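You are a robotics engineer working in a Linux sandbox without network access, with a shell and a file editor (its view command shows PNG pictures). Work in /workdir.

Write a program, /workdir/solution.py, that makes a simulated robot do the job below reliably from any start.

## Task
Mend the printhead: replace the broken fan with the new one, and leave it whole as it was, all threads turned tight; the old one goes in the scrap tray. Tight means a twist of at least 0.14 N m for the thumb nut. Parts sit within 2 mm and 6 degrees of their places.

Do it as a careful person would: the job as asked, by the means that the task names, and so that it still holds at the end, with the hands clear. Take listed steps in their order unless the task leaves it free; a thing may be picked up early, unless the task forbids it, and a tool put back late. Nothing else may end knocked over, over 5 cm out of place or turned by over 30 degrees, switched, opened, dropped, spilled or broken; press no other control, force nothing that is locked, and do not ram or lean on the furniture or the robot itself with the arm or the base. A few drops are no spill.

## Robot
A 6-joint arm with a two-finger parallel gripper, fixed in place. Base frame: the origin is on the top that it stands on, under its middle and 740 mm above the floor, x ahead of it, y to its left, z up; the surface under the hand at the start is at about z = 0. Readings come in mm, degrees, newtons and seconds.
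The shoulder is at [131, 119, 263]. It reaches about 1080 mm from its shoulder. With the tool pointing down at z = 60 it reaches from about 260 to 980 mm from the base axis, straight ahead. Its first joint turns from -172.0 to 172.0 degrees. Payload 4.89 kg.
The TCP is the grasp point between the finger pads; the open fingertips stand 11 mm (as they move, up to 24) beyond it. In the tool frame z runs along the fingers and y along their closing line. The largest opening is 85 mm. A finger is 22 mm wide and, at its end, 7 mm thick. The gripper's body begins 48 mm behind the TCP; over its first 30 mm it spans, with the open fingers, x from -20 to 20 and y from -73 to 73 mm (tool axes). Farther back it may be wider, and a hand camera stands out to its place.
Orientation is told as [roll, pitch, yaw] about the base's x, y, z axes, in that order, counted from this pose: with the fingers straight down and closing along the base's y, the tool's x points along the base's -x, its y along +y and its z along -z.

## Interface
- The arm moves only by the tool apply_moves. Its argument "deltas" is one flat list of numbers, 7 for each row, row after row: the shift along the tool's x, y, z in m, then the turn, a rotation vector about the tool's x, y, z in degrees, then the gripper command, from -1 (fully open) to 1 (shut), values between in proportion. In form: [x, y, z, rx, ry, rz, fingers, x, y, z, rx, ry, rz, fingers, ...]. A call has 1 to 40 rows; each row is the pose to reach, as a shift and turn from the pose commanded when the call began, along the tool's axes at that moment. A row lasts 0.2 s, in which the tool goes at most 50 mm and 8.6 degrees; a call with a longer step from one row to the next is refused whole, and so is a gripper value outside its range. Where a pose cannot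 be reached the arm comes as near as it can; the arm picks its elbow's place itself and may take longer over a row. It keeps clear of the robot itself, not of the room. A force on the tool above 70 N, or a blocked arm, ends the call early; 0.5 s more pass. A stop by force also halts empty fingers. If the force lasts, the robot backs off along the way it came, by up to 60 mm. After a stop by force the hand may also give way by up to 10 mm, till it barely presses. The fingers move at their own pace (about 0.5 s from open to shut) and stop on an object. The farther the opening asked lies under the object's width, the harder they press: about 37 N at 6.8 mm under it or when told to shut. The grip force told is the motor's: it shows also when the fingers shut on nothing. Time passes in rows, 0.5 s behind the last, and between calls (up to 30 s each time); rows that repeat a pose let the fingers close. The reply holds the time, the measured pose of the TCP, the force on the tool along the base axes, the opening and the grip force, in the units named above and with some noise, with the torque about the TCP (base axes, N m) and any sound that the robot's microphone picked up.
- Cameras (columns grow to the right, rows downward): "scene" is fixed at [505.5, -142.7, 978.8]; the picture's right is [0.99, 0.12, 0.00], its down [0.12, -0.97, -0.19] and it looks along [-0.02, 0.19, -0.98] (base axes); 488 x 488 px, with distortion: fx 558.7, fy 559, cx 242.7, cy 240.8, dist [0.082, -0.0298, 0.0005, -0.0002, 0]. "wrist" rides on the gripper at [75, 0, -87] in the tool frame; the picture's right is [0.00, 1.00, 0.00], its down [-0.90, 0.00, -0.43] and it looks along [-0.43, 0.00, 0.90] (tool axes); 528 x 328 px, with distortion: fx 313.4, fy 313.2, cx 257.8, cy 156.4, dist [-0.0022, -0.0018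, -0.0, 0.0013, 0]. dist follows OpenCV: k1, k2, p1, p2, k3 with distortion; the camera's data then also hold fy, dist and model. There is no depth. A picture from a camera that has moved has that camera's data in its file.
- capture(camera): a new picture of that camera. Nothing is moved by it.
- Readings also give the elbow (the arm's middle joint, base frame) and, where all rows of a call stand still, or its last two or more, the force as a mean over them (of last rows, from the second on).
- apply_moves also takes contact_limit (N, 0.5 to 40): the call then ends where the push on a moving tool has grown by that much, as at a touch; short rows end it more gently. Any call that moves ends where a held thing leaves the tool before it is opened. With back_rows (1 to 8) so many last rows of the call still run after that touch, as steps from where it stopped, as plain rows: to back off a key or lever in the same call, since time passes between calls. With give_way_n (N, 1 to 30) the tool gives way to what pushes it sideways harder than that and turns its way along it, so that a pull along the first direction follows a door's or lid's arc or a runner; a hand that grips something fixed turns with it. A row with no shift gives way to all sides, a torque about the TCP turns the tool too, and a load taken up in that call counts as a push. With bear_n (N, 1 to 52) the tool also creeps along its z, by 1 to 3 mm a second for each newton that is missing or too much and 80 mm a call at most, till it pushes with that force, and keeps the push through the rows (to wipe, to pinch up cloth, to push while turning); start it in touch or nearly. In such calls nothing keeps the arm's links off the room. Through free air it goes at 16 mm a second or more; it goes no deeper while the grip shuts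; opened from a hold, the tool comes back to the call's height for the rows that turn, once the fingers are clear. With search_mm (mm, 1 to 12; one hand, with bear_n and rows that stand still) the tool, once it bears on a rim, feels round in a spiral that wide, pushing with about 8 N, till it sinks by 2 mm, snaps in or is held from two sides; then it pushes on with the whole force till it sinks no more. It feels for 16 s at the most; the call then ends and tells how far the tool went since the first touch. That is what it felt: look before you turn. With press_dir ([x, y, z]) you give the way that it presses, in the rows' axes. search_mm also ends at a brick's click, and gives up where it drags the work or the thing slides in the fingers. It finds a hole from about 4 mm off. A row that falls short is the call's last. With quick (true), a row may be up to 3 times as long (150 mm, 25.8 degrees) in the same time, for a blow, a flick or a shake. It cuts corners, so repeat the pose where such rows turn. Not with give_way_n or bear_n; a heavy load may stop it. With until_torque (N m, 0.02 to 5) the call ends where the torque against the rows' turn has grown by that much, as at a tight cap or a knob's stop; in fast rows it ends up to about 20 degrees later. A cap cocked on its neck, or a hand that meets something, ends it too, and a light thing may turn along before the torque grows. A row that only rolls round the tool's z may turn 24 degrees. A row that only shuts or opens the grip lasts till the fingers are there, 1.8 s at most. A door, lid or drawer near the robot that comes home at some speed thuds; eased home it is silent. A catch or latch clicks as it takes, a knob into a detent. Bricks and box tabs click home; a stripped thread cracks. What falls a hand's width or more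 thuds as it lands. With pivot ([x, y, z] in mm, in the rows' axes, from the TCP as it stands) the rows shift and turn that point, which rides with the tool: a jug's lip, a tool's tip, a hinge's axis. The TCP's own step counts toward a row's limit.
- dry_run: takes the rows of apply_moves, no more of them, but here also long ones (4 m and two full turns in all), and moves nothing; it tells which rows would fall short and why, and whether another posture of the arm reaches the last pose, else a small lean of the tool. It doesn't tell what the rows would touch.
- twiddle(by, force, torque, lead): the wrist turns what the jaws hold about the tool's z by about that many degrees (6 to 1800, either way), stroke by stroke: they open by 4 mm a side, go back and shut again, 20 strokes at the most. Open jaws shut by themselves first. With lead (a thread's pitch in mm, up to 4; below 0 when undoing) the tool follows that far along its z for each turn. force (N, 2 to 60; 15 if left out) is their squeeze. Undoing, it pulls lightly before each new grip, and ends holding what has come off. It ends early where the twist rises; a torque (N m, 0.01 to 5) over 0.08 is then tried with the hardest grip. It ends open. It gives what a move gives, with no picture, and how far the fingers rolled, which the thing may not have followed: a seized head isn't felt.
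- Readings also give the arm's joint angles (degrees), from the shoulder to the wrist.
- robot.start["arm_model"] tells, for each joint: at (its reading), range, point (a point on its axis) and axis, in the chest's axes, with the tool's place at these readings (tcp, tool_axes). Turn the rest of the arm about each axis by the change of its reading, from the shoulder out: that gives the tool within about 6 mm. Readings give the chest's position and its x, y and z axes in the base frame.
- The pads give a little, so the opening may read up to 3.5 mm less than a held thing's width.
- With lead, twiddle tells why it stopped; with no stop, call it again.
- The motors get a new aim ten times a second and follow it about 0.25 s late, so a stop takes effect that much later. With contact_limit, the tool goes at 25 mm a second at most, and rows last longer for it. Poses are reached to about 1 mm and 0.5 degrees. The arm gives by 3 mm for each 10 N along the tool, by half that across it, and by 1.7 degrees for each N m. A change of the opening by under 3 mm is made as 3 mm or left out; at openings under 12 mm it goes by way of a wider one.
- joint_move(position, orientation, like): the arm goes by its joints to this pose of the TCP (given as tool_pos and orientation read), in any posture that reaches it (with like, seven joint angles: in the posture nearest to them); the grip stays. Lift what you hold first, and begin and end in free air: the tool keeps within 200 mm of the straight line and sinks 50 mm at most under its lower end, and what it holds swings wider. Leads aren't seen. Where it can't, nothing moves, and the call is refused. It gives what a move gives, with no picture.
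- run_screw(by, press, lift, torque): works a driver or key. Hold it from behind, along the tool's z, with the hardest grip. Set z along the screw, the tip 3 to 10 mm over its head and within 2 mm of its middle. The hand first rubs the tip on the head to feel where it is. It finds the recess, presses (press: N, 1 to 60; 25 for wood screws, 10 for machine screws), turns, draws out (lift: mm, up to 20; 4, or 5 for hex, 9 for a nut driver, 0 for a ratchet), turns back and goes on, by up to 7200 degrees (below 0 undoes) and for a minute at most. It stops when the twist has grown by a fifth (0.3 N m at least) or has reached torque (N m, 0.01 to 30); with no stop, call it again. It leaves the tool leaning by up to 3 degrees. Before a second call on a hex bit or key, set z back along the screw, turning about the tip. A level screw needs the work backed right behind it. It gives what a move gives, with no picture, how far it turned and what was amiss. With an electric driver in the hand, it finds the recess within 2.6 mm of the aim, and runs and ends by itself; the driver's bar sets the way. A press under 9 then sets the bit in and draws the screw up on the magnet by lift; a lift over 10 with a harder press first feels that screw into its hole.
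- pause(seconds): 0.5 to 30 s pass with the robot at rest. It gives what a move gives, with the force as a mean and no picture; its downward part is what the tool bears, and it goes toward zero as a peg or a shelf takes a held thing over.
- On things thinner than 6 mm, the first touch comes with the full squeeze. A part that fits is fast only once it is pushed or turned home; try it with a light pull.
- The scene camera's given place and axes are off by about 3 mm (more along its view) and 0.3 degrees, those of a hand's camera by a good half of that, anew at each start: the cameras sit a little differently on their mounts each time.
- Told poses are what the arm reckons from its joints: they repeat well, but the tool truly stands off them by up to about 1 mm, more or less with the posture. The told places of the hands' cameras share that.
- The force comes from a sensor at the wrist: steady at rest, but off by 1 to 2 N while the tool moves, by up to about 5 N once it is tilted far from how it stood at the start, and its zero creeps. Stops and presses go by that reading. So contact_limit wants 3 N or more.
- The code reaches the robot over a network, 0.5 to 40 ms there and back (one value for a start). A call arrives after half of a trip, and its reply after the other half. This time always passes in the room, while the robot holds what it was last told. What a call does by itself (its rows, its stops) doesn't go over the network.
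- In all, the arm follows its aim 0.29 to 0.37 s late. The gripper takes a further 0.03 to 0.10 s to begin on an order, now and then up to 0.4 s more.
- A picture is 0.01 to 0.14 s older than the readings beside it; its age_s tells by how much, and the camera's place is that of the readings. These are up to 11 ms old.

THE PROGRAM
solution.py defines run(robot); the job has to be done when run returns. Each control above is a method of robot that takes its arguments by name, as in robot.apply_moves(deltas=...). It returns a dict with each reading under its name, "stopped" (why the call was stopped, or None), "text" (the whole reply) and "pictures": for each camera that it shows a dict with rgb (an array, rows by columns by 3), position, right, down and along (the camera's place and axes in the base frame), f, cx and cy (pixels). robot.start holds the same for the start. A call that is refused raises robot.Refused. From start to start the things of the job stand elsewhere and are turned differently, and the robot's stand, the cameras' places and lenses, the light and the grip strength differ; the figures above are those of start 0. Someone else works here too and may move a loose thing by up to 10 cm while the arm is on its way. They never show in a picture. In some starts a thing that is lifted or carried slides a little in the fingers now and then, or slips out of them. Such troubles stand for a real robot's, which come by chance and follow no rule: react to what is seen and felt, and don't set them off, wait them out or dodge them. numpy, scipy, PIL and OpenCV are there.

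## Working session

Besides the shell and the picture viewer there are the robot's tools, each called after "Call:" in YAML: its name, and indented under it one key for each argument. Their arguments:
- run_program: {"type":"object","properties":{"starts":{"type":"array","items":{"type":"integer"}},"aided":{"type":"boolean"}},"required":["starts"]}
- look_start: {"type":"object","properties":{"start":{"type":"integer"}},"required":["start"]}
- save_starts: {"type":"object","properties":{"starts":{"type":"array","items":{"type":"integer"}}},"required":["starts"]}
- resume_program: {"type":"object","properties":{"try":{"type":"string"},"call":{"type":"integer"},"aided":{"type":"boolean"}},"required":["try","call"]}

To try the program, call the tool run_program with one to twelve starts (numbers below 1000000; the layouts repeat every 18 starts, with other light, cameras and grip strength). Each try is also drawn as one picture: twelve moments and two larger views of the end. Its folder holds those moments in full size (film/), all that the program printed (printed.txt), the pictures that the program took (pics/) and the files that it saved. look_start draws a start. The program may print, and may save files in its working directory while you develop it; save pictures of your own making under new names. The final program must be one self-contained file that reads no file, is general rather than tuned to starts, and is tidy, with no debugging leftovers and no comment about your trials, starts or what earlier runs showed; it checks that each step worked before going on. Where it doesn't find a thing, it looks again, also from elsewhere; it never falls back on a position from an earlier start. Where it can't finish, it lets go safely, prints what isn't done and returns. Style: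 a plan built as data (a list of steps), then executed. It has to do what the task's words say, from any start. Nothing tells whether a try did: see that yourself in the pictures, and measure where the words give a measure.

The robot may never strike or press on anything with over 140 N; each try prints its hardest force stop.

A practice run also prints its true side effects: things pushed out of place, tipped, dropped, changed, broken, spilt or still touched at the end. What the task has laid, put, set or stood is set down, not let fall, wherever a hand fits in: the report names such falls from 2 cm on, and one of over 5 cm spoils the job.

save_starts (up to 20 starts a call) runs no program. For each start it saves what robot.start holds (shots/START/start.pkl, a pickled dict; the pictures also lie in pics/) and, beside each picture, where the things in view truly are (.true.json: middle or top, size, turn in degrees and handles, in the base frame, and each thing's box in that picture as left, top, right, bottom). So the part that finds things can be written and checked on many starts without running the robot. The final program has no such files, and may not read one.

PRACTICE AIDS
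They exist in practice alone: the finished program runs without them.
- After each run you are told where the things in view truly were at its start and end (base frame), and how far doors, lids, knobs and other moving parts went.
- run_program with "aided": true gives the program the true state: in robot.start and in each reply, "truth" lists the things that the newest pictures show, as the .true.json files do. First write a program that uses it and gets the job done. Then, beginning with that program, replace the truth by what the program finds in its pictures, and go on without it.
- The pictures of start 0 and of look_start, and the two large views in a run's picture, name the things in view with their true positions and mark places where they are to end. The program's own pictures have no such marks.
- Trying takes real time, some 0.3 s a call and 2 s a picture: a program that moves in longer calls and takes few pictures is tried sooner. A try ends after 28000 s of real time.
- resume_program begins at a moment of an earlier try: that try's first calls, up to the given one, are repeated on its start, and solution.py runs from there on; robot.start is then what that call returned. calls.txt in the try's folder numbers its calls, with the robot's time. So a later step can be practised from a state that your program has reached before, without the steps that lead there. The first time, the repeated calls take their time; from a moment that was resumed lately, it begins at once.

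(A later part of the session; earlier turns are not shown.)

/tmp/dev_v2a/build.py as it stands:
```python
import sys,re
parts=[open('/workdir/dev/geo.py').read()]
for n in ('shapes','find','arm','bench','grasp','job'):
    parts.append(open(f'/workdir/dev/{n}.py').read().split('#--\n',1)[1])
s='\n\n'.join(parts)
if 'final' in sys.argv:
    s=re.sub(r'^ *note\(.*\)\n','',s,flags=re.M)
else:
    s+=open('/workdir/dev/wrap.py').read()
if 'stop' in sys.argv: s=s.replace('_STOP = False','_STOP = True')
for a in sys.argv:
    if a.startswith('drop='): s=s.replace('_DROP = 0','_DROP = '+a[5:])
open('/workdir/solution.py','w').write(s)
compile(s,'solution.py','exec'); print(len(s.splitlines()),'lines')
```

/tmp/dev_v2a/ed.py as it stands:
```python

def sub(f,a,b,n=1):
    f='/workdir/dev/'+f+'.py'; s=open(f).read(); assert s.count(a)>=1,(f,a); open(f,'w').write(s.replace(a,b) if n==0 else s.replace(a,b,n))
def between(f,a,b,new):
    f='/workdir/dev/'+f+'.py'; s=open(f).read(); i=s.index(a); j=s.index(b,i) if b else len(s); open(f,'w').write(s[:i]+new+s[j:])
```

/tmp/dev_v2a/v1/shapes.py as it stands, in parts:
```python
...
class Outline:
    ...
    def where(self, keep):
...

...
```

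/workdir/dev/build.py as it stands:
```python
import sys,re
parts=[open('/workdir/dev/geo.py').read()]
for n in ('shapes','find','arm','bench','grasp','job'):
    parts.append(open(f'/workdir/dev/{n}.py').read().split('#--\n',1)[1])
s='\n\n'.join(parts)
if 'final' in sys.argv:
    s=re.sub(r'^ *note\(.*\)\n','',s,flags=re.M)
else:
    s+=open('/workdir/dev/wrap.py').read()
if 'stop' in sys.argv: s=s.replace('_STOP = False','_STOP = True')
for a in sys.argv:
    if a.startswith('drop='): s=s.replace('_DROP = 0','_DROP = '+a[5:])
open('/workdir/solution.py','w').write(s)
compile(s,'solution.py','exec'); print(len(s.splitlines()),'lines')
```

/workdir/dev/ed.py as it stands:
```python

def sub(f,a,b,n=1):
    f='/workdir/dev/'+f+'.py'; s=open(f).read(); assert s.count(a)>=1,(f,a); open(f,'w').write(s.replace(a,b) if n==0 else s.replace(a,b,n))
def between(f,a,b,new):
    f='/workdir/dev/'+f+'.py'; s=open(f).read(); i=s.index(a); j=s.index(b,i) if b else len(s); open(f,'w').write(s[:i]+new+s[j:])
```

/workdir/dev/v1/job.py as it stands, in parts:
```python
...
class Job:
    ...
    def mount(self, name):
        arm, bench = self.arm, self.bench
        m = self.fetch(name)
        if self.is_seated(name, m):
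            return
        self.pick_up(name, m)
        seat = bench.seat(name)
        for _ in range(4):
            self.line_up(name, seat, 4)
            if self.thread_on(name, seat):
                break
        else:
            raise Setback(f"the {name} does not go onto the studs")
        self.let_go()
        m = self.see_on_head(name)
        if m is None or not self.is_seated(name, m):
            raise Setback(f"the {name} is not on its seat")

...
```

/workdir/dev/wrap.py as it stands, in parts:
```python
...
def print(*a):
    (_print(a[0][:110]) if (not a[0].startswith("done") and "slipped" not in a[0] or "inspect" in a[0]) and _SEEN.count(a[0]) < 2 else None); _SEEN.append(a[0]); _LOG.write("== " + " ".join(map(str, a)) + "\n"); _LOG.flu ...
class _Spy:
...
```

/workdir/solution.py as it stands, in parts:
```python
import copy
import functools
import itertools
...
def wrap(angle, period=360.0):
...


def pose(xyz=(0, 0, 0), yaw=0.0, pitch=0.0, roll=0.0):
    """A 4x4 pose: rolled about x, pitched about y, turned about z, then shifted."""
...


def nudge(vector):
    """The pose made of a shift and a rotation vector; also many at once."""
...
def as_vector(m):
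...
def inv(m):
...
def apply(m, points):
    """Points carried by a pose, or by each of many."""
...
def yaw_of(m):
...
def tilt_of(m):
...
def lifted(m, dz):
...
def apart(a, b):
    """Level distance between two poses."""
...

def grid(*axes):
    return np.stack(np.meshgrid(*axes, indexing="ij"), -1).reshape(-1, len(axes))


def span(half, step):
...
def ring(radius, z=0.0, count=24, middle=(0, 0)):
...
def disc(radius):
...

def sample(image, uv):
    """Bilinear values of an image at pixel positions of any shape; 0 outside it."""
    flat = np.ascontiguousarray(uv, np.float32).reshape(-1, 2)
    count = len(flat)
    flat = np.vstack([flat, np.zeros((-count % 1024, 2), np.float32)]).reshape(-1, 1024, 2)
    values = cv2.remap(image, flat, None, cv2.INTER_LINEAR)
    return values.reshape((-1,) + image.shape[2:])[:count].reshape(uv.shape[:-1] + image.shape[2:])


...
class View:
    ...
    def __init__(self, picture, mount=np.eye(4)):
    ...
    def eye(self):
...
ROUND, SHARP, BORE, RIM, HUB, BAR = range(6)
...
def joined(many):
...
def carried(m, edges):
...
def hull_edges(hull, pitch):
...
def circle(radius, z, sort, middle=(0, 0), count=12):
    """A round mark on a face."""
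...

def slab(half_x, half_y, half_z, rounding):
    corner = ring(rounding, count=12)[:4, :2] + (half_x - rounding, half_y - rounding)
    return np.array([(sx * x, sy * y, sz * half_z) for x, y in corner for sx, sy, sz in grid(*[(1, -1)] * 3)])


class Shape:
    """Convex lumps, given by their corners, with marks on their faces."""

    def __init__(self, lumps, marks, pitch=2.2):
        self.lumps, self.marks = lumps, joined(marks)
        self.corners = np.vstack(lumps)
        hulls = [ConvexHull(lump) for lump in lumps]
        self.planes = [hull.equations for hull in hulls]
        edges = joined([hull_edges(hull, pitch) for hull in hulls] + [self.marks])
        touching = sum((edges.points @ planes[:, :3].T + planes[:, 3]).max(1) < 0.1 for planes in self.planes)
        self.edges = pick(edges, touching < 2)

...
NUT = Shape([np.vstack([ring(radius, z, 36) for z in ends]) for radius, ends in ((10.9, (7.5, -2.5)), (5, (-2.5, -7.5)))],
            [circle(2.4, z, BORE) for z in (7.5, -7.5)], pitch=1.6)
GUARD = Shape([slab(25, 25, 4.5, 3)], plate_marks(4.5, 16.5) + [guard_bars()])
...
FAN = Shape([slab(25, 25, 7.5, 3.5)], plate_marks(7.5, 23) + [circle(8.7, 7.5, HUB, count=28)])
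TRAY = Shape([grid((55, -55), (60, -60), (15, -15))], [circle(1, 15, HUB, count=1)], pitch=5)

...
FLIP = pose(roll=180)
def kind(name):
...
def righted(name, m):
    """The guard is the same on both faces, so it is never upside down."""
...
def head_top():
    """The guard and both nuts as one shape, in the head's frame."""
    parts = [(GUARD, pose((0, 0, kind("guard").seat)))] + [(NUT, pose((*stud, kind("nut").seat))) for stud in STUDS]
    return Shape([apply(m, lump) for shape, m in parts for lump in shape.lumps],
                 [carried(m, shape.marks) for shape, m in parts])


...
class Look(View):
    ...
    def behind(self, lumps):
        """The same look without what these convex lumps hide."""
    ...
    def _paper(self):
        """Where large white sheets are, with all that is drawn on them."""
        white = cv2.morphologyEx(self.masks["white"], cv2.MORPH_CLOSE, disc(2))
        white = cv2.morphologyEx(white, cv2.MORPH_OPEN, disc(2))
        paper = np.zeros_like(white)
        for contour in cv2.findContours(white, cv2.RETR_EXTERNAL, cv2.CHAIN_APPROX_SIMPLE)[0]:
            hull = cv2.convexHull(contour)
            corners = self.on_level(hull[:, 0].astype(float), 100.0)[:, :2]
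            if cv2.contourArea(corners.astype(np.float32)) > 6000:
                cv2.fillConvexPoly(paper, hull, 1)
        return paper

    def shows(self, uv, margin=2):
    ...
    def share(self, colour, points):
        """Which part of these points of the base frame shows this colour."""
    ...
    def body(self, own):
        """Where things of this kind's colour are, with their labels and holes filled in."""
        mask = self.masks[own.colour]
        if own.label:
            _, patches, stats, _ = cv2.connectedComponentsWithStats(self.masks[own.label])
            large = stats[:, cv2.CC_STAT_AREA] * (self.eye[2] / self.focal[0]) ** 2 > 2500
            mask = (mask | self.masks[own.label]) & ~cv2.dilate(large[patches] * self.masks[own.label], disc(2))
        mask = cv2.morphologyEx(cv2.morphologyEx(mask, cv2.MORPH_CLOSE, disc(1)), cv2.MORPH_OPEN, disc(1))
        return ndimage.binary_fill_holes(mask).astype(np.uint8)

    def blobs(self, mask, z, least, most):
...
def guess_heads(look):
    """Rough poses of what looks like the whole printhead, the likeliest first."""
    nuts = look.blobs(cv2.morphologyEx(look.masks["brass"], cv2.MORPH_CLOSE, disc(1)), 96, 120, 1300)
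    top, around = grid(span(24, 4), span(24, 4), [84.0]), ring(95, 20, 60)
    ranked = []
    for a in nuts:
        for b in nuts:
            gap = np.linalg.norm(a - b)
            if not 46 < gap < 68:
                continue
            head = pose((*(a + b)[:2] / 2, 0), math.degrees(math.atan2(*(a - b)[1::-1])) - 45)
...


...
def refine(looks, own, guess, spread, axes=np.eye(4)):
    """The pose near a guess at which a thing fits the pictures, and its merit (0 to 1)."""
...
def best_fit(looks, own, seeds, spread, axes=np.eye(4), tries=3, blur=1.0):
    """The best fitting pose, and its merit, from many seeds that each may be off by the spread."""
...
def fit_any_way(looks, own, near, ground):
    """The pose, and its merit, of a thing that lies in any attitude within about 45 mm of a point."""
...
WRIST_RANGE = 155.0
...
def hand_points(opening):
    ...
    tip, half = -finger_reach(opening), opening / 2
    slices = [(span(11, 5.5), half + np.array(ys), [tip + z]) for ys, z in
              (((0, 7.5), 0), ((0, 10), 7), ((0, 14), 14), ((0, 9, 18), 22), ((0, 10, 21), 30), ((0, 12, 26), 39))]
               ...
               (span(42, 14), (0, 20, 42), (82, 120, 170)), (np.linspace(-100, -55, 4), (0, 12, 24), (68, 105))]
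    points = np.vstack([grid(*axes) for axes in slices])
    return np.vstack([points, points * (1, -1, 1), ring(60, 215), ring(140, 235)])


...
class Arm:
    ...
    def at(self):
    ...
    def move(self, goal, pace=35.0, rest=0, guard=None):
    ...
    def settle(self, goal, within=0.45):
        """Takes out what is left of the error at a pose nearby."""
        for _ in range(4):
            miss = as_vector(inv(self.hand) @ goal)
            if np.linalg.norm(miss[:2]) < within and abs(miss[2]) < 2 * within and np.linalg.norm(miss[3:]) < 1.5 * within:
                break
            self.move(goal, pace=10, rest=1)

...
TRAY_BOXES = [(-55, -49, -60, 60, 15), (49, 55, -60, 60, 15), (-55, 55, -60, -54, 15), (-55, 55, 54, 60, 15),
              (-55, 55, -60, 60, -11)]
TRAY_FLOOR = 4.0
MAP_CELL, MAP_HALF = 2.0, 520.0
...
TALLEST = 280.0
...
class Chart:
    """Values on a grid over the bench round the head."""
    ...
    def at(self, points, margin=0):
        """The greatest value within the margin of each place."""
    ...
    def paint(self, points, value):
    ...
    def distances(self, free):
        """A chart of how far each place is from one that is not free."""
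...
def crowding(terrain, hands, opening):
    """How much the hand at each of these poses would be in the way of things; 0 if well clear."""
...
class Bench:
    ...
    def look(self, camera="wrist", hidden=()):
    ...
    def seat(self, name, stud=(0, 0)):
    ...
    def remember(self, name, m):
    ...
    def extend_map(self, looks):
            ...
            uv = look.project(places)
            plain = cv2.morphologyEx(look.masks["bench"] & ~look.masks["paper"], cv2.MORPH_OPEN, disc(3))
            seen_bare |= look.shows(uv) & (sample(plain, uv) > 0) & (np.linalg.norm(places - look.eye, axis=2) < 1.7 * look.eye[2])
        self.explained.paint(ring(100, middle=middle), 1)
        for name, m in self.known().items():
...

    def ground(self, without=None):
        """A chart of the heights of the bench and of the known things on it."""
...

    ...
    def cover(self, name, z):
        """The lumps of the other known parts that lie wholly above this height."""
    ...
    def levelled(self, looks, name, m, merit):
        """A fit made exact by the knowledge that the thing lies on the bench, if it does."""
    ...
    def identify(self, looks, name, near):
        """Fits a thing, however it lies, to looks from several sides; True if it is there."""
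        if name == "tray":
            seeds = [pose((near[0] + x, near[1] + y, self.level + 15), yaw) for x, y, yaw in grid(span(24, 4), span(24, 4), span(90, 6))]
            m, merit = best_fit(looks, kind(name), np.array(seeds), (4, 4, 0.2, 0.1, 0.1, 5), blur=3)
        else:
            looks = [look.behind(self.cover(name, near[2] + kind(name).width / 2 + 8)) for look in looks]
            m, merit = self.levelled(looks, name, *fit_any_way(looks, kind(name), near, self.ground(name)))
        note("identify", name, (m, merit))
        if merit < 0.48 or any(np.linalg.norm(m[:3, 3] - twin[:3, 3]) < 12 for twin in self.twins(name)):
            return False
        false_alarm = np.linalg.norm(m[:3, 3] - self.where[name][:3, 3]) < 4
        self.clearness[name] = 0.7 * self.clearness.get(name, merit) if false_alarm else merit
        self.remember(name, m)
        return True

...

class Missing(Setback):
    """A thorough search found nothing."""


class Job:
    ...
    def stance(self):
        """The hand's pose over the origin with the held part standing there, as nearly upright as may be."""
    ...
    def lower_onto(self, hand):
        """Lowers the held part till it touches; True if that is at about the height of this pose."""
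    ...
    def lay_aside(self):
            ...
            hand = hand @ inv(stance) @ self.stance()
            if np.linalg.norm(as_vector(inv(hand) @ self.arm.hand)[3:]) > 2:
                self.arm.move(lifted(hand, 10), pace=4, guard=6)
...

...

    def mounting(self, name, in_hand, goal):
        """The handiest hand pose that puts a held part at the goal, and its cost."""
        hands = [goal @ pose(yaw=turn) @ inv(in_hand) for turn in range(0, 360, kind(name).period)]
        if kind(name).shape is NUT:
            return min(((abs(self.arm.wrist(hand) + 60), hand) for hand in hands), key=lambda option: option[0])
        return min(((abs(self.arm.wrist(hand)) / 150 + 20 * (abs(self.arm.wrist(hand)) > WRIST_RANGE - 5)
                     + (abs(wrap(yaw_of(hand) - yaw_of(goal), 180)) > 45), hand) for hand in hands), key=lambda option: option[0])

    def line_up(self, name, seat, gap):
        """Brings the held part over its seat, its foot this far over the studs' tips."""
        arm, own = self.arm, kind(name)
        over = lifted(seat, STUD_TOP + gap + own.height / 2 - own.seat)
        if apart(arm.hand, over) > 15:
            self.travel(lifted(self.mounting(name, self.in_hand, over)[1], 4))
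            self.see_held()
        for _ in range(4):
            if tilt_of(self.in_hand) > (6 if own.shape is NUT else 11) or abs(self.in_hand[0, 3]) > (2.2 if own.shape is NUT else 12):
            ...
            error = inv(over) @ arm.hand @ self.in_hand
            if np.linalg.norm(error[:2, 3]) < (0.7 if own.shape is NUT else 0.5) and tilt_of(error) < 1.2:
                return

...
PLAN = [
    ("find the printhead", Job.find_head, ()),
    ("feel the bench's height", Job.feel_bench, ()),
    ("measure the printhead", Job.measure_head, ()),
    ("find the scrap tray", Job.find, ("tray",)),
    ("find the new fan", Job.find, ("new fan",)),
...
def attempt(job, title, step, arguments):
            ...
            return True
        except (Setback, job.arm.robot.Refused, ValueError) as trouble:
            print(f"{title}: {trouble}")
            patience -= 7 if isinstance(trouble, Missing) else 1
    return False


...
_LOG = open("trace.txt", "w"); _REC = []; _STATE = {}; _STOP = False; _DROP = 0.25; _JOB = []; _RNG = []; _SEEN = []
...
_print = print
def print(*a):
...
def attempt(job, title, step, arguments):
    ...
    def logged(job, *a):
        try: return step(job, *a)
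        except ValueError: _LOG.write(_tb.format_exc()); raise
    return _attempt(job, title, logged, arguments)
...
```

View /workdir/runs/022_start18/film.png

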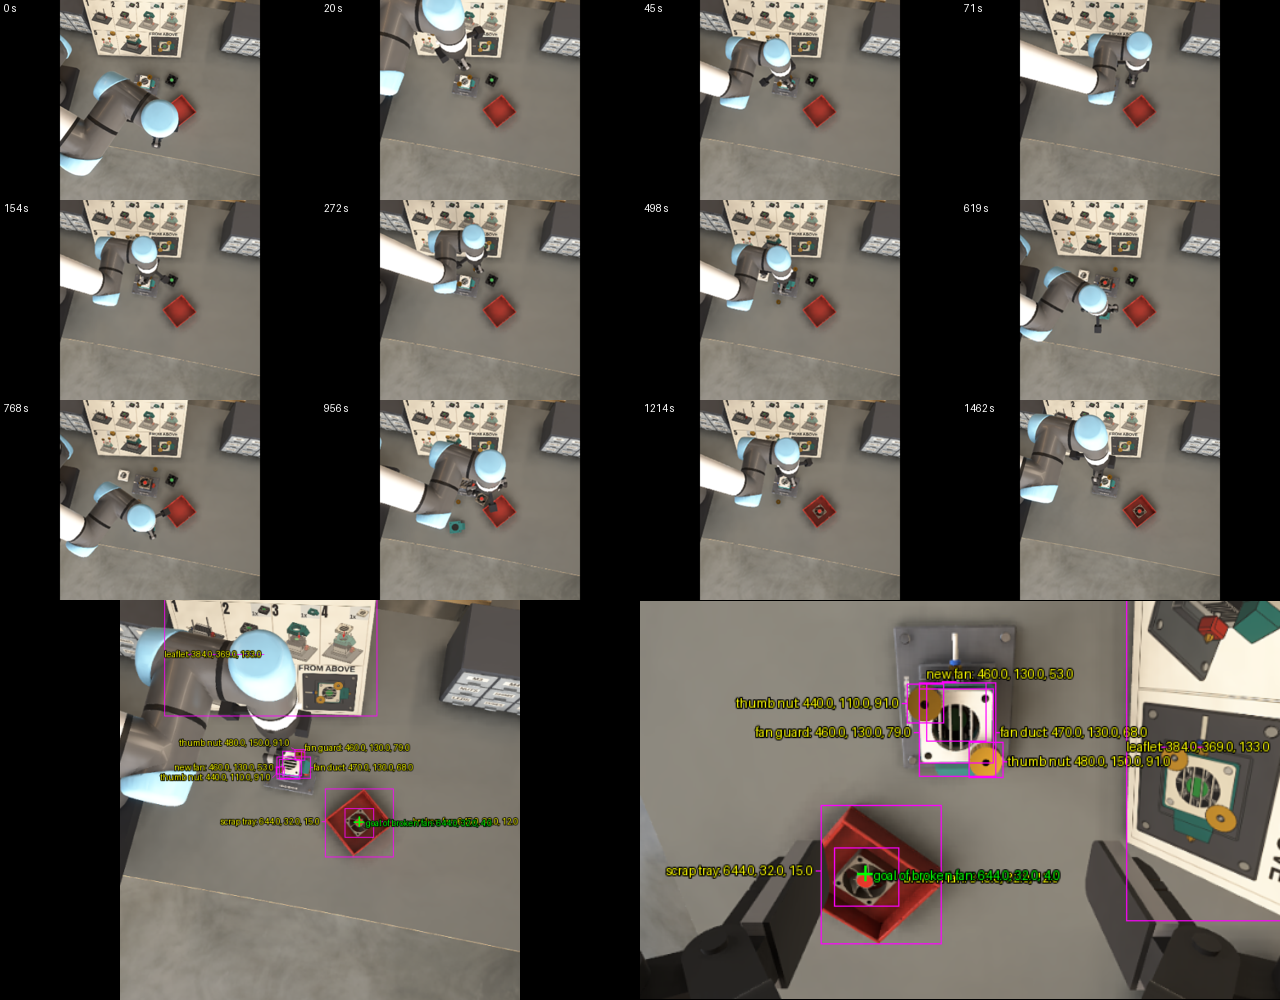

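```bash
cd /workdir/dev; cp -r /workdir/dev /tmp/dev_v2b; cat > p1.py <<'E'
from ed import *
sub('geo','import copy\n','''"""Replaces the broken fan of a printhead.

The printhead, the scrap tray and the new fan are found by their colours and measured by fitting
their edges to pictures from the wrist camera. The thumb nuts, the guard and the duct are laid
aside, the fans are swapped, and the stack is built up again and tightened. PLAN, at the end of
the file, lists the steps. Each step checks its result, and after a setback it is tried afresh.
"""
import copy
''')
sub('shapes','''    def __init__(self, lumps, marks, pitch=2.2):
        self.lumps, self.marks = lumps, joined(marks)
''','''    def __init__(self, lumps, marks=(), pitch=2.2):
        self.lumps, self.marks = lumps, marks
''')
sub('shapes','joined([hull_edges(hull, pitch) for hull in hulls] + [self.marks])','joined([*(hull_edges(hull, pitch) for hull in hulls), *marks])')
sub('shapes',', [circle(1, 15, HUB, count=1)], pitch=5)',', pitch=5)')
sub('shapes','[carried(m, shape.marks) for shape, m in parts])','[carried(m, mark) for shape, m in parts for mark in shape.marks])')
sub('bench','''        false_alarm = np.linalg.norm(m[:3, 3] - self.where[name][:3, 3]) < 4
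        self.clearness[name] = 0.7 * self.clearness.get(name, merit) if false_alarm else merit
        self.remember(name, m)
''','''        last = self.where[name]
        false_alarm = np.linalg.norm(m[:3, 3] - last[:3, 3]) < 4
        self.clearness[name] = 0.7 * self.clearness.get(name, merit) if false_alarm else merit
        alike = [righted(name, m) @ pose(yaw=turn) for turn in range(0, 360, own.period)]
        self.remember(name, max(alike, key=lambda option: option[:3, 0] @ last[:3, 0]))
''')
sub('bench','''True if it is there."""
        if name == "tray":
            seeds = [pose((near[0] + x, near[1] + y, self.level + 15), yaw) for x, y, yaw in grid(span(24, 4), span(24, 4), span(90, 6))]
            m, merit = best_fit(looks, kind(name), np.array(seeds), (4, 4, 0.2, 0.1, 0.1, 5), blur=3)
        else:
            looks = [look.behind(self.cover(name, near[2] + kind(name).width / 2 + 8)) for look in looks]
            m, merit = self.levelled(looks, name, *fit_any_way(looks, kind(name), near, self.ground(name)))
''','''True if it is there."""
        own = kind(name)
        if name == "tray":
            seeds = nudge(grid(near[0] + span(24, 4), near[1] + span(24, 4), [self.level + 15], [0], [0], span(90, 6)))
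            m, merit = best_fit(looks, own, seeds, (4, 4, 0.2, 0.1, 0.1, 5), blur=3)
        else:
            looks = [look.behind(self.cover(name, near[2] + own.width / 2 + 8)) for look in looks]
            m, merit = self.levelled(looks, name, *fit_any_way(looks, own, near, self.ground(name)))
''')
between('job','    def mounting(','    def line_up(','''    def mounting(self, name, in_hand, goal):
        """The cost of the handiest hand pose that puts a held part at the goal, and that pose."""
        options = []
        for turn in range(0, 360, kind(name).period):
            hand = goal @ pose(yaw=turn) @ inv(in_hand)
            wrist = self.arm.wrist(hand)
            if kind(name).shape is NUT:
                cost = abs(wrist + 60)
            else:
                crosswise = abs(wrap(yaw_of(hand) - yaw_of(goal), 180)) > 45
                turned_round = name == "guard" and turn > 0
                cost = abs(wrist) / 150 + 20 * (abs(wrist) > WRIST_RANGE - 5) + crosswise + 1.5 * turned_round
            options.append((cost, hand))
        return min(options, key=lambda option: option[0])

''')
sub('job','''class Missing(Setback):''','''class Missing(Exception):''')
sub('job','''        except (Setback, job.arm.robot.Refused, ValueError) as trouble:
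            print(f"{title}: {trouble}")
            patience -= 7 if isinstance(trouble, Missing) else 1
''','''        except Exception as trouble:
            print(f"{title}: {trouble}")
            patience -= 1 if isinstance(trouble, Setback) else 5
''')
sub('wrap','except ValueError: _LOG.write(_tb.format_exc()); raise','except (Setback, Missing): raise\n        except Exception: _LOG.write(_tb.format_exc()); _print("EXCEPTION"); raise')
E
python3 p1.py; cd ..; python3 dev/build.py final; awk 'length>120{print FILENAME": "FNR": "length}' dev/{geo,shapes,find,arm,bench,grasp,job}.py | wc -l; python3 -m pyflakes solution.py 2>&1 | head; python3 -m black --version; grep -l "tray is not where" runs/*/trace.txt; awk 'length>120{print FILENAME":"FNR":"$0}' dev/{geo,shapes,find,arm,bench,grasp,job}.py | cut -c5-
```

```text
1734 lines
24
python3.13: No module named pyflakes
runs/016_start5/trace.txt
shapes.py:101:NUT = Shape([np.vstack([ring(radius, z, 36) for z in ends]) for radius, ends in ((10.9, (7.5, -2.5)), (5, (-2.5, -7.5)))],
find.py:216:            lie = np.dstack([(gx * gx - gy * gy).mean(2), (2 * gx * gy).mean(2)]) / np.sqrt(strength * (strength + 100) + 1e-6)
find.py:260:    density = np.where((places[:, 2] > ground.at(places)) & (places[:, 2] < ground.at(places, 24) + 0.6 * own.width), 1.0, 0.3)
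find.py:277:        attitudes = [pose(yaw=yaw, pitch=pitch) for pitch in (0, 42, 90, 180) for yaw in range(0, 360, 30 if pitch % 180 else 360)]
find.py:280:        twins = [m @ pose(yaw=yaw) @ side for yaw in ((0, 90) if own.period == 180 else (0,)) for side in (np.eye(4), FLIP)]
arm.py:38:    slices += [(span(18, 12), half + np.array((0, 11, 22, 32)), [tip + 48]), (span(20, 10), np.linspace(0, 73, 7), (50, 70)),
arm.py:119:        return [axis @ pose(yaw=part) @ inv(axis) @ self.hand for part in np.linspace(0, angle, math.ceil(abs(angle) / 2) + 1)[1:]]
arm.py:131:            turned = np.cumsum([np.linalg.norm(as_vector(inv(a) @ b)[3:]) for a, b in zip([self.hand] + poses, poses[:40])])
arm.py:151:            if np.linalg.norm(miss[:2]) < within and abs(miss[2]) < 2 * within and np.linalg.norm(miss[3:]) < 1.5 * within:
bench.py:102:            seen_bare |= look.shows(uv) & (sample(plain, uv) > 0) & (np.linalg.norm(places - look.eye, axis=2) < 1.7 * look.eye[2])
bench.py:107:        other = cv2.morphologyEx((patches != patches[len(patches) // 2, len(patches) // 2]).astype(np.uint8), cv2.MORPH_OPEN, disc(6))
bench.py:112:        self.tall = Chart(middle, np.where(other, self.level + np.minimum(height, TALLEST), -TALLEST).astype(np.float32))
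bench.py:119:            lumps += [apply(m, lump) for lump in (map(box_corners, TRAY_BOXES) if name == "tray" else kind(name).shape.lumps)]
bench.py:163:                if (look.share("paper", point[None]) < 0.5 and np.linalg.norm(point[:2] - self.head[:2, 3]) < MAP_HALF - 60
bench.py:183:            fit = refine(looks, own, pose((*m[:2, 3], self.level + own.height / 2), yaw_of(m)), (2, 2, 0.2, 0.1, 0.1, 2))
grasp.py:41:    for turn, pitch, bite, aside in grid(turns, range(-180, 180, 10), deepest - np.arange(0, 12, 2), span(5 * is_nut, 5)):
job.py:37:            box = grid(*(np.linspace(low, high, count) for low, high, count in zip(corners.min(0), corners.max(0), (8, 8, 2))))
job.py:129:        """The index of the cheapest hand pose that the arm reaches, with the poses that follow it in further columns."""
job.py:252:            costs += [self.mounting(name, inv(grasp.hand), bench.seat(name))[0] if grasp.square else 0 for grasp in options]
job.py:322:        """A hand pose like the first stance, turned and shifted to bare bench nearby where all the stances have room."""
job.py:343:        costs = np.add.outer(costs[nearest], np.abs(turns) / 150).ravel() + sum(crowding(terrain, hands, opening) for hands in columns)
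job.py:442:        hands = np.array([pose((*tray[:2, 3], bench.level + TRAY_FLOOR), yaw_of(tray) + turn) @ stance for turn in range(0, 360, 90)])
job.py:450:        if not (arm.move(lifted(hand, 8), pace=4, guard=5) and self.lower_onto(lifted(hand, self.stance()[2, 3] - stance[2, 3]))):
job.py:481:            if tilt_of(self.in_hand) > (6 if own.shape is NUT else 11) or abs(self.in_hand[0, 3]) > (2.2 if own.shape is NUT else 12):
python3.13: No module named black
```

```bash
cd /workdir/dev; cat > p1.py <<'E'
from ed import *
sub('shapes','''NUT = Shape([np.vstack([ring(radius, z, 36) for z in ends]) for radius, ends in ((10.9, (7.5, -2.5)), (5, (-2.5, -7.5)))],
            [circle''','''NUT = Shape([drum(10.9, 7.5, -2.5), drum(5, -2.5, -7.5)], [circle''')
sub('shapes','''def slab(''','''def drum(radius, top, bottom):
    return np.vstack([ring(radius, top, 36), ring(radius, bottom, 36)])


def slab(''')
sub('find','''(2 * gx * gy).mean(2)]) / np.sqrt(strength * (strength + 100) + 1e-6)
''','''(2 * gx * gy).mean(2)])
            lie /= np.sqrt(strength * (strength + 100) + 1e-6)
''')
sub('find','''    density = np.where((places[:, 2] > ground.at(places)) & (places[:, 2] < ground.at(places, 24) + 0.6 * own.width), 1.0, 0.3)
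''','''    borne = (places[:, 2] > ground.at(places)) & (places[:, 2] < ground.at(places, 24) + 0.6 * own.width)
    density = np.where(borne, 1.0, 0.3)
''')
sub('find','''for pitch in (0, 42, 90, 180) for yaw in range(0, 360, 30 if pitch % 180 else 360)]''','''for pitch in (0, 42, 90, 180)
                     for yaw in range(0, 360, 30 if pitch % 180 else 360)]''')
sub('find','''        twins = [m @ pose(yaw=yaw) @ side for yaw in ((0, 90) if own.period == 180 else (0,)) for side in (np.eye(4), FLIP)]
''','''        yaws = (0, 90) if own.shape is GUARD else (0,)
        twins = [m @ pose(yaw=yaw) @ side for yaw in yaws for side in (np.eye(4), FLIP)]
''')
between('arm','    slices = [(span(11, 5.5)','    points = np.vstack([grid(*axes)','''    finger = (((0, 7.5), 0), ((0, 10), 7), ((0, 14), 14), ((0, 9, 18), 22), ((0, 10, 21), 30), ((0, 12, 26), 39))
    slices = [(span(11, 5.5), half + np.array(ys), [tip + z]) for ys, z in finger]
    slices += [(span(18, 12), half + np.array((0, 11, 22, 32)), [tip + 48]),
               (span(20, 10), np.linspace(0, 73, 7), (50, 70)),
               (span(42, 14), (0, 20, 42), (82, 120, 170)),
               (np.linspace(-100, -55, 4), (0, 12, 24), (68, 105))]
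''')
sub('arm','''        return [axis @ pose(yaw=part) @ inv(axis) @ self.hand for part in np.linspace(0, angle, math.ceil(abs(angle) / 2) + 1)[1:]]
''','''        angles = np.linspace(0, angle, math.ceil(abs(angle) / 2) + 1)[1:]
        return [axis @ pose(yaw=part) @ inv(axis) @ self.hand for part in angles]
''')
sub('arm','''            turned = np.cumsum([np.linalg.norm(as_vector(inv(a) @ b)[3:]) for a, b in zip([self.hand] + poses, poses[:40])])
            batch, poses = poses[:int((turned < 170).sum())], poses[int((turned < 170).sum()):]
''','''            turned = np.cumsum([angle_between(a, b) for a, b in zip([self.hand] + poses, poses[:40])])
            count = int((turned < 170).sum())
            batch, poses = poses[:count], poses[count:]
''')
sub('arm','''            miss = as_vector(inv(self.hand) @ goal)
            if np.linalg.norm(miss[:2]) < within and abs(miss[2]) < 2 * within and np.linalg.norm(miss[3:]) < 1.5 * within:
''','''            x, y, z = (inv(self.hand) @ goal)[:3, 3]
            if math.hypot(x, y) < within and abs(z) < 2 * within and angle_between(self.hand, goal) < 1.5 * within:
''')
sub('job','np.linalg.norm(as_vector(inv(hand) @ self.arm.hand)[3:]) > 2','angle_between(hand, self.arm.hand) > 2')
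sub('geo','''def grid(''','''def angle_between(a, b):
    return float(np.linalg.norm(as_vector(inv(a) @ b)[3:]))


def grid(''')
sub('geo','''def sample(''','''def opened(mask, radius):
    return cv2.morphologyEx(mask.astype(np.uint8), cv2.MORPH_OPEN, disc(radius))


def closed(mask, radius):
    return cv2.morphologyEx(mask.astype(np.uint8), cv2.MORPH_CLOSE, disc(radius))


def sample(''')
sub('find','''        white = cv2.morphologyEx(self.masks["white"], cv2.MORPH_CLOSE, disc(2))
        white = cv2.morphologyEx(white, cv2.MORPH_OPEN, disc(2))
''','''        white = opened(closed(self.masks["white"], 2), 2)
''')
sub('find','''        mask = cv2.morphologyEx(cv2.morphologyEx(mask, cv2.MORPH_CLOSE, disc(1)), cv2.MORPH_OPEN, disc(1))
        return ndimage.binary_fill_holes(mask).astype(np.uint8)
''','''        return ndimage.binary_fill_holes(opened(closed(mask, 1), 1)).astype(np.uint8)
''')
sub('find','cv2.morphologyEx(look.masks["brass"], cv2.MORPH_CLOSE, disc(1))','closed(look.masks["brass"], 1)')
between('bench','            plain = cv2.morphologyEx','        self.explained.paint(ring(100','''            plain = opened(look.masks["bench"] & ~look.masks["paper"], 3)
            steep = np.linalg.norm(places - look.eye, axis=2) < 1.7 * look.eye[2]
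            seen_bare |= look.shows(uv) & (sample(plain, uv) > 0) & steep
''')
between('bench','        other = cv2.morphologyEx((patches','    def ground(','''        other = opened(patches != patches[len(patches) // 2, len(patches) // 2], 6) | self.fixtures
        self.wide = opened(other, 20)
        height = np.maximum(3 * self.explained.distances(other).values,
                            2.5 * self.wide * (np.linalg.norm(places[..., :2] - middle, axis=2) - 200))
        tops = np.where(other, self.level + np.minimum(height, TALLEST), -TALLEST)
        self.tall = Chart(middle, tops.astype(np.float32))
        self.bare = self.explained.distances(closed(seen_bare & ~other, 2))

''')
sub('bench','''            lumps += [apply(m, lump) for lump in (map(box_corners, TRAY_BOXES) if name == "tray" else kind(name).shape.lumps)]
''','''            own_lumps = map(box_corners, TRAY_BOXES) if name == "tray" else kind(name).shape.lumps
            lumps += [apply(m, lump) for lump in own_lumps]
''')
sub('bench','''                if (look.share("paper", point[None]) < 0.5 and np.linalg.norm(point[:2] - self.head[:2, 3]) < MAP_HALF - 60
                        and fixtures.at(point) < 40
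''','''                if (look.share("paper", point[None]) < 0.5 and fixtures.at(point) < 40
                        and apart(pose(point), self.head) < MAP_HALF - 60
''')
sub('bench','''            fit = refine(looks, own, pose((*m[:2, 3], self.level + own.height / 2), yaw_of(m)), (2, 2, 0.2, 0.1, 0.1, 2))
''','''            flat = pose((*m[:2, 3], self.level + own.height / 2), yaw_of(m))
            fit = refine(looks, own, flat, (2, 2, 0.2, 0.1, 0.1, 2))
''')
sub('grasp','''    for turn, pitch, bite, aside in grid(turns, range(-180, 180, 10), deepest - np.arange(0, 12, 2), span(5 * is_nut, 5)):
''','''    bites = deepest - np.arange(0, 12, 2)
    for turn, pitch, bite, aside in grid(turns, range(-180, 180, 10), bites, span(5 * is_nut, 5)):
''')
sub('job','grid(*(np.linspace(low, high, count) for low, high, count in zip(corners.min(0), corners.max(0), (8, 8, 2))))','grid(*map(np.linspace, corners.min(0), corners.max(0), (8, 8, 2)))')
sub('job','"""The index of the cheapest hand pose that the arm reaches, with the poses that follow it in further columns."""','"""The index of the cheapest hand pose that the arm reaches; further columns hold poses that follow it."""')
sub('job','''            costs += [self.mounting(name, inv(grasp.hand), bench.seat(name))[0] if grasp.square else 0 for grasp in options]
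''','''            seat = bench.seat(name)
            costs += [self.mounting(name, inv(grasp.hand), seat)[0] if grasp.square else 0 for grasp in options]
''')
sub('job','"""A hand pose like the first stance, turned and shifted to bare bench nearby where all the stances have room."""','"""The first stance, turned and shifted to bare bench nearby where all the stances have room."""')
sub('job','''np.abs(turns) / 150).ravel() + sum(crowding(terrain, hands, opening) for hands in columns)
''','''np.abs(turns) / 150).ravel()
        costs += sum(crowding(terrain, hands, opening) for hands in columns)
''')
sub('job','''        hands = np.array([pose((*tray[:2, 3], bench.level + TRAY_FLOOR), yaw_of(tray) + turn) @ stance for turn in range(0, 360, 90)])
''','''        floor = pose((*tray[:2, 3], bench.level + TRAY_FLOOR), yaw_of(tray))
        hands = np.array([floor @ pose(yaw=turn) @ stance for turn in range(0, 360, 90)])
''')
sub('job','''        if not (arm.move(lifted(hand, 8), pace=4, guard=5) and self.lower_onto(lifted(hand, self.stance()[2, 3] - stance[2, 3]))):
''','''        slid = self.stance()[2, 3] - stance[2, 3]
        if not (arm.move(lifted(hand, 8), pace=4, guard=5) and self.lower_onto(lifted(hand, slid))):
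''')
sub('job','''        for _ in range(4):
            if tilt_of(self.in_hand) > (6 if own.shape is NUT else 11) or abs(self.in_hand[0, 3]) > (2.2 if own.shape is NUT else 12):
''','''        most_tilt, most_slide, within = (6, 2.2, 0.7) if own.shape is NUT else (11, 12, 0.5)
        for _ in range(4):
            if tilt_of(self.in_hand) > most_tilt or abs(self.in_hand[0, 3]) > most_slide:
''')
sub('job','< (0.7 if own.shape is NUT else 0.5) and','< within and')
E
python3 p1.py; cd ..; python3 dev/build.py final; awk 'length>120{print FNR":"$0}' solution.py; python3 - <<'E'
import ast,re
s=open('/workdir/solution.py').read(); t=ast.parse(s)
names=[n.name for n in ast.walk(t) if isinstance(n,(ast.FunctionDef,ast.ClassDef))]+[x.id for n in t.body if isinstance(n,ast.Assign) for y in n.targets for x in ast.walk(y) if isinstance(x,ast.Name)]
print([n for n in names if len(re.findall(r'\b'+n+r'\b',s))<2])
for f in ast.walk(t):
    if isinstance(f,ast.FunctionDef):
        st={x.id for x in ast.walk(f) if isinstance(x,ast.Name) and isinstance(x.ctx,ast.Store)}|{a.arg for a in f.args.args}
        ld={x.id for x in ast.walk(f) if isinstance(x,ast.Name) and isinstance(x.ctx,ast.Load)}
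        if st-ld-{'_','self'}: print(f.name,st-ld-{'_','self'})
import importlib.util; sp=importlib.util.spec_from_file_location('s','/workdir/solution.py'); m=importlib.util.module_from_spec(sp); sp.loader.exec_module(m); print('ok')
E
```

```text
1764 lines
['run', '__call__']
ok
```

```bash
cd /workdir; sed -i 's/ and "slipped" not in a\[0\]//' dev/wrap.py; python3 dev/build.py
```

```text
1839 lines
```

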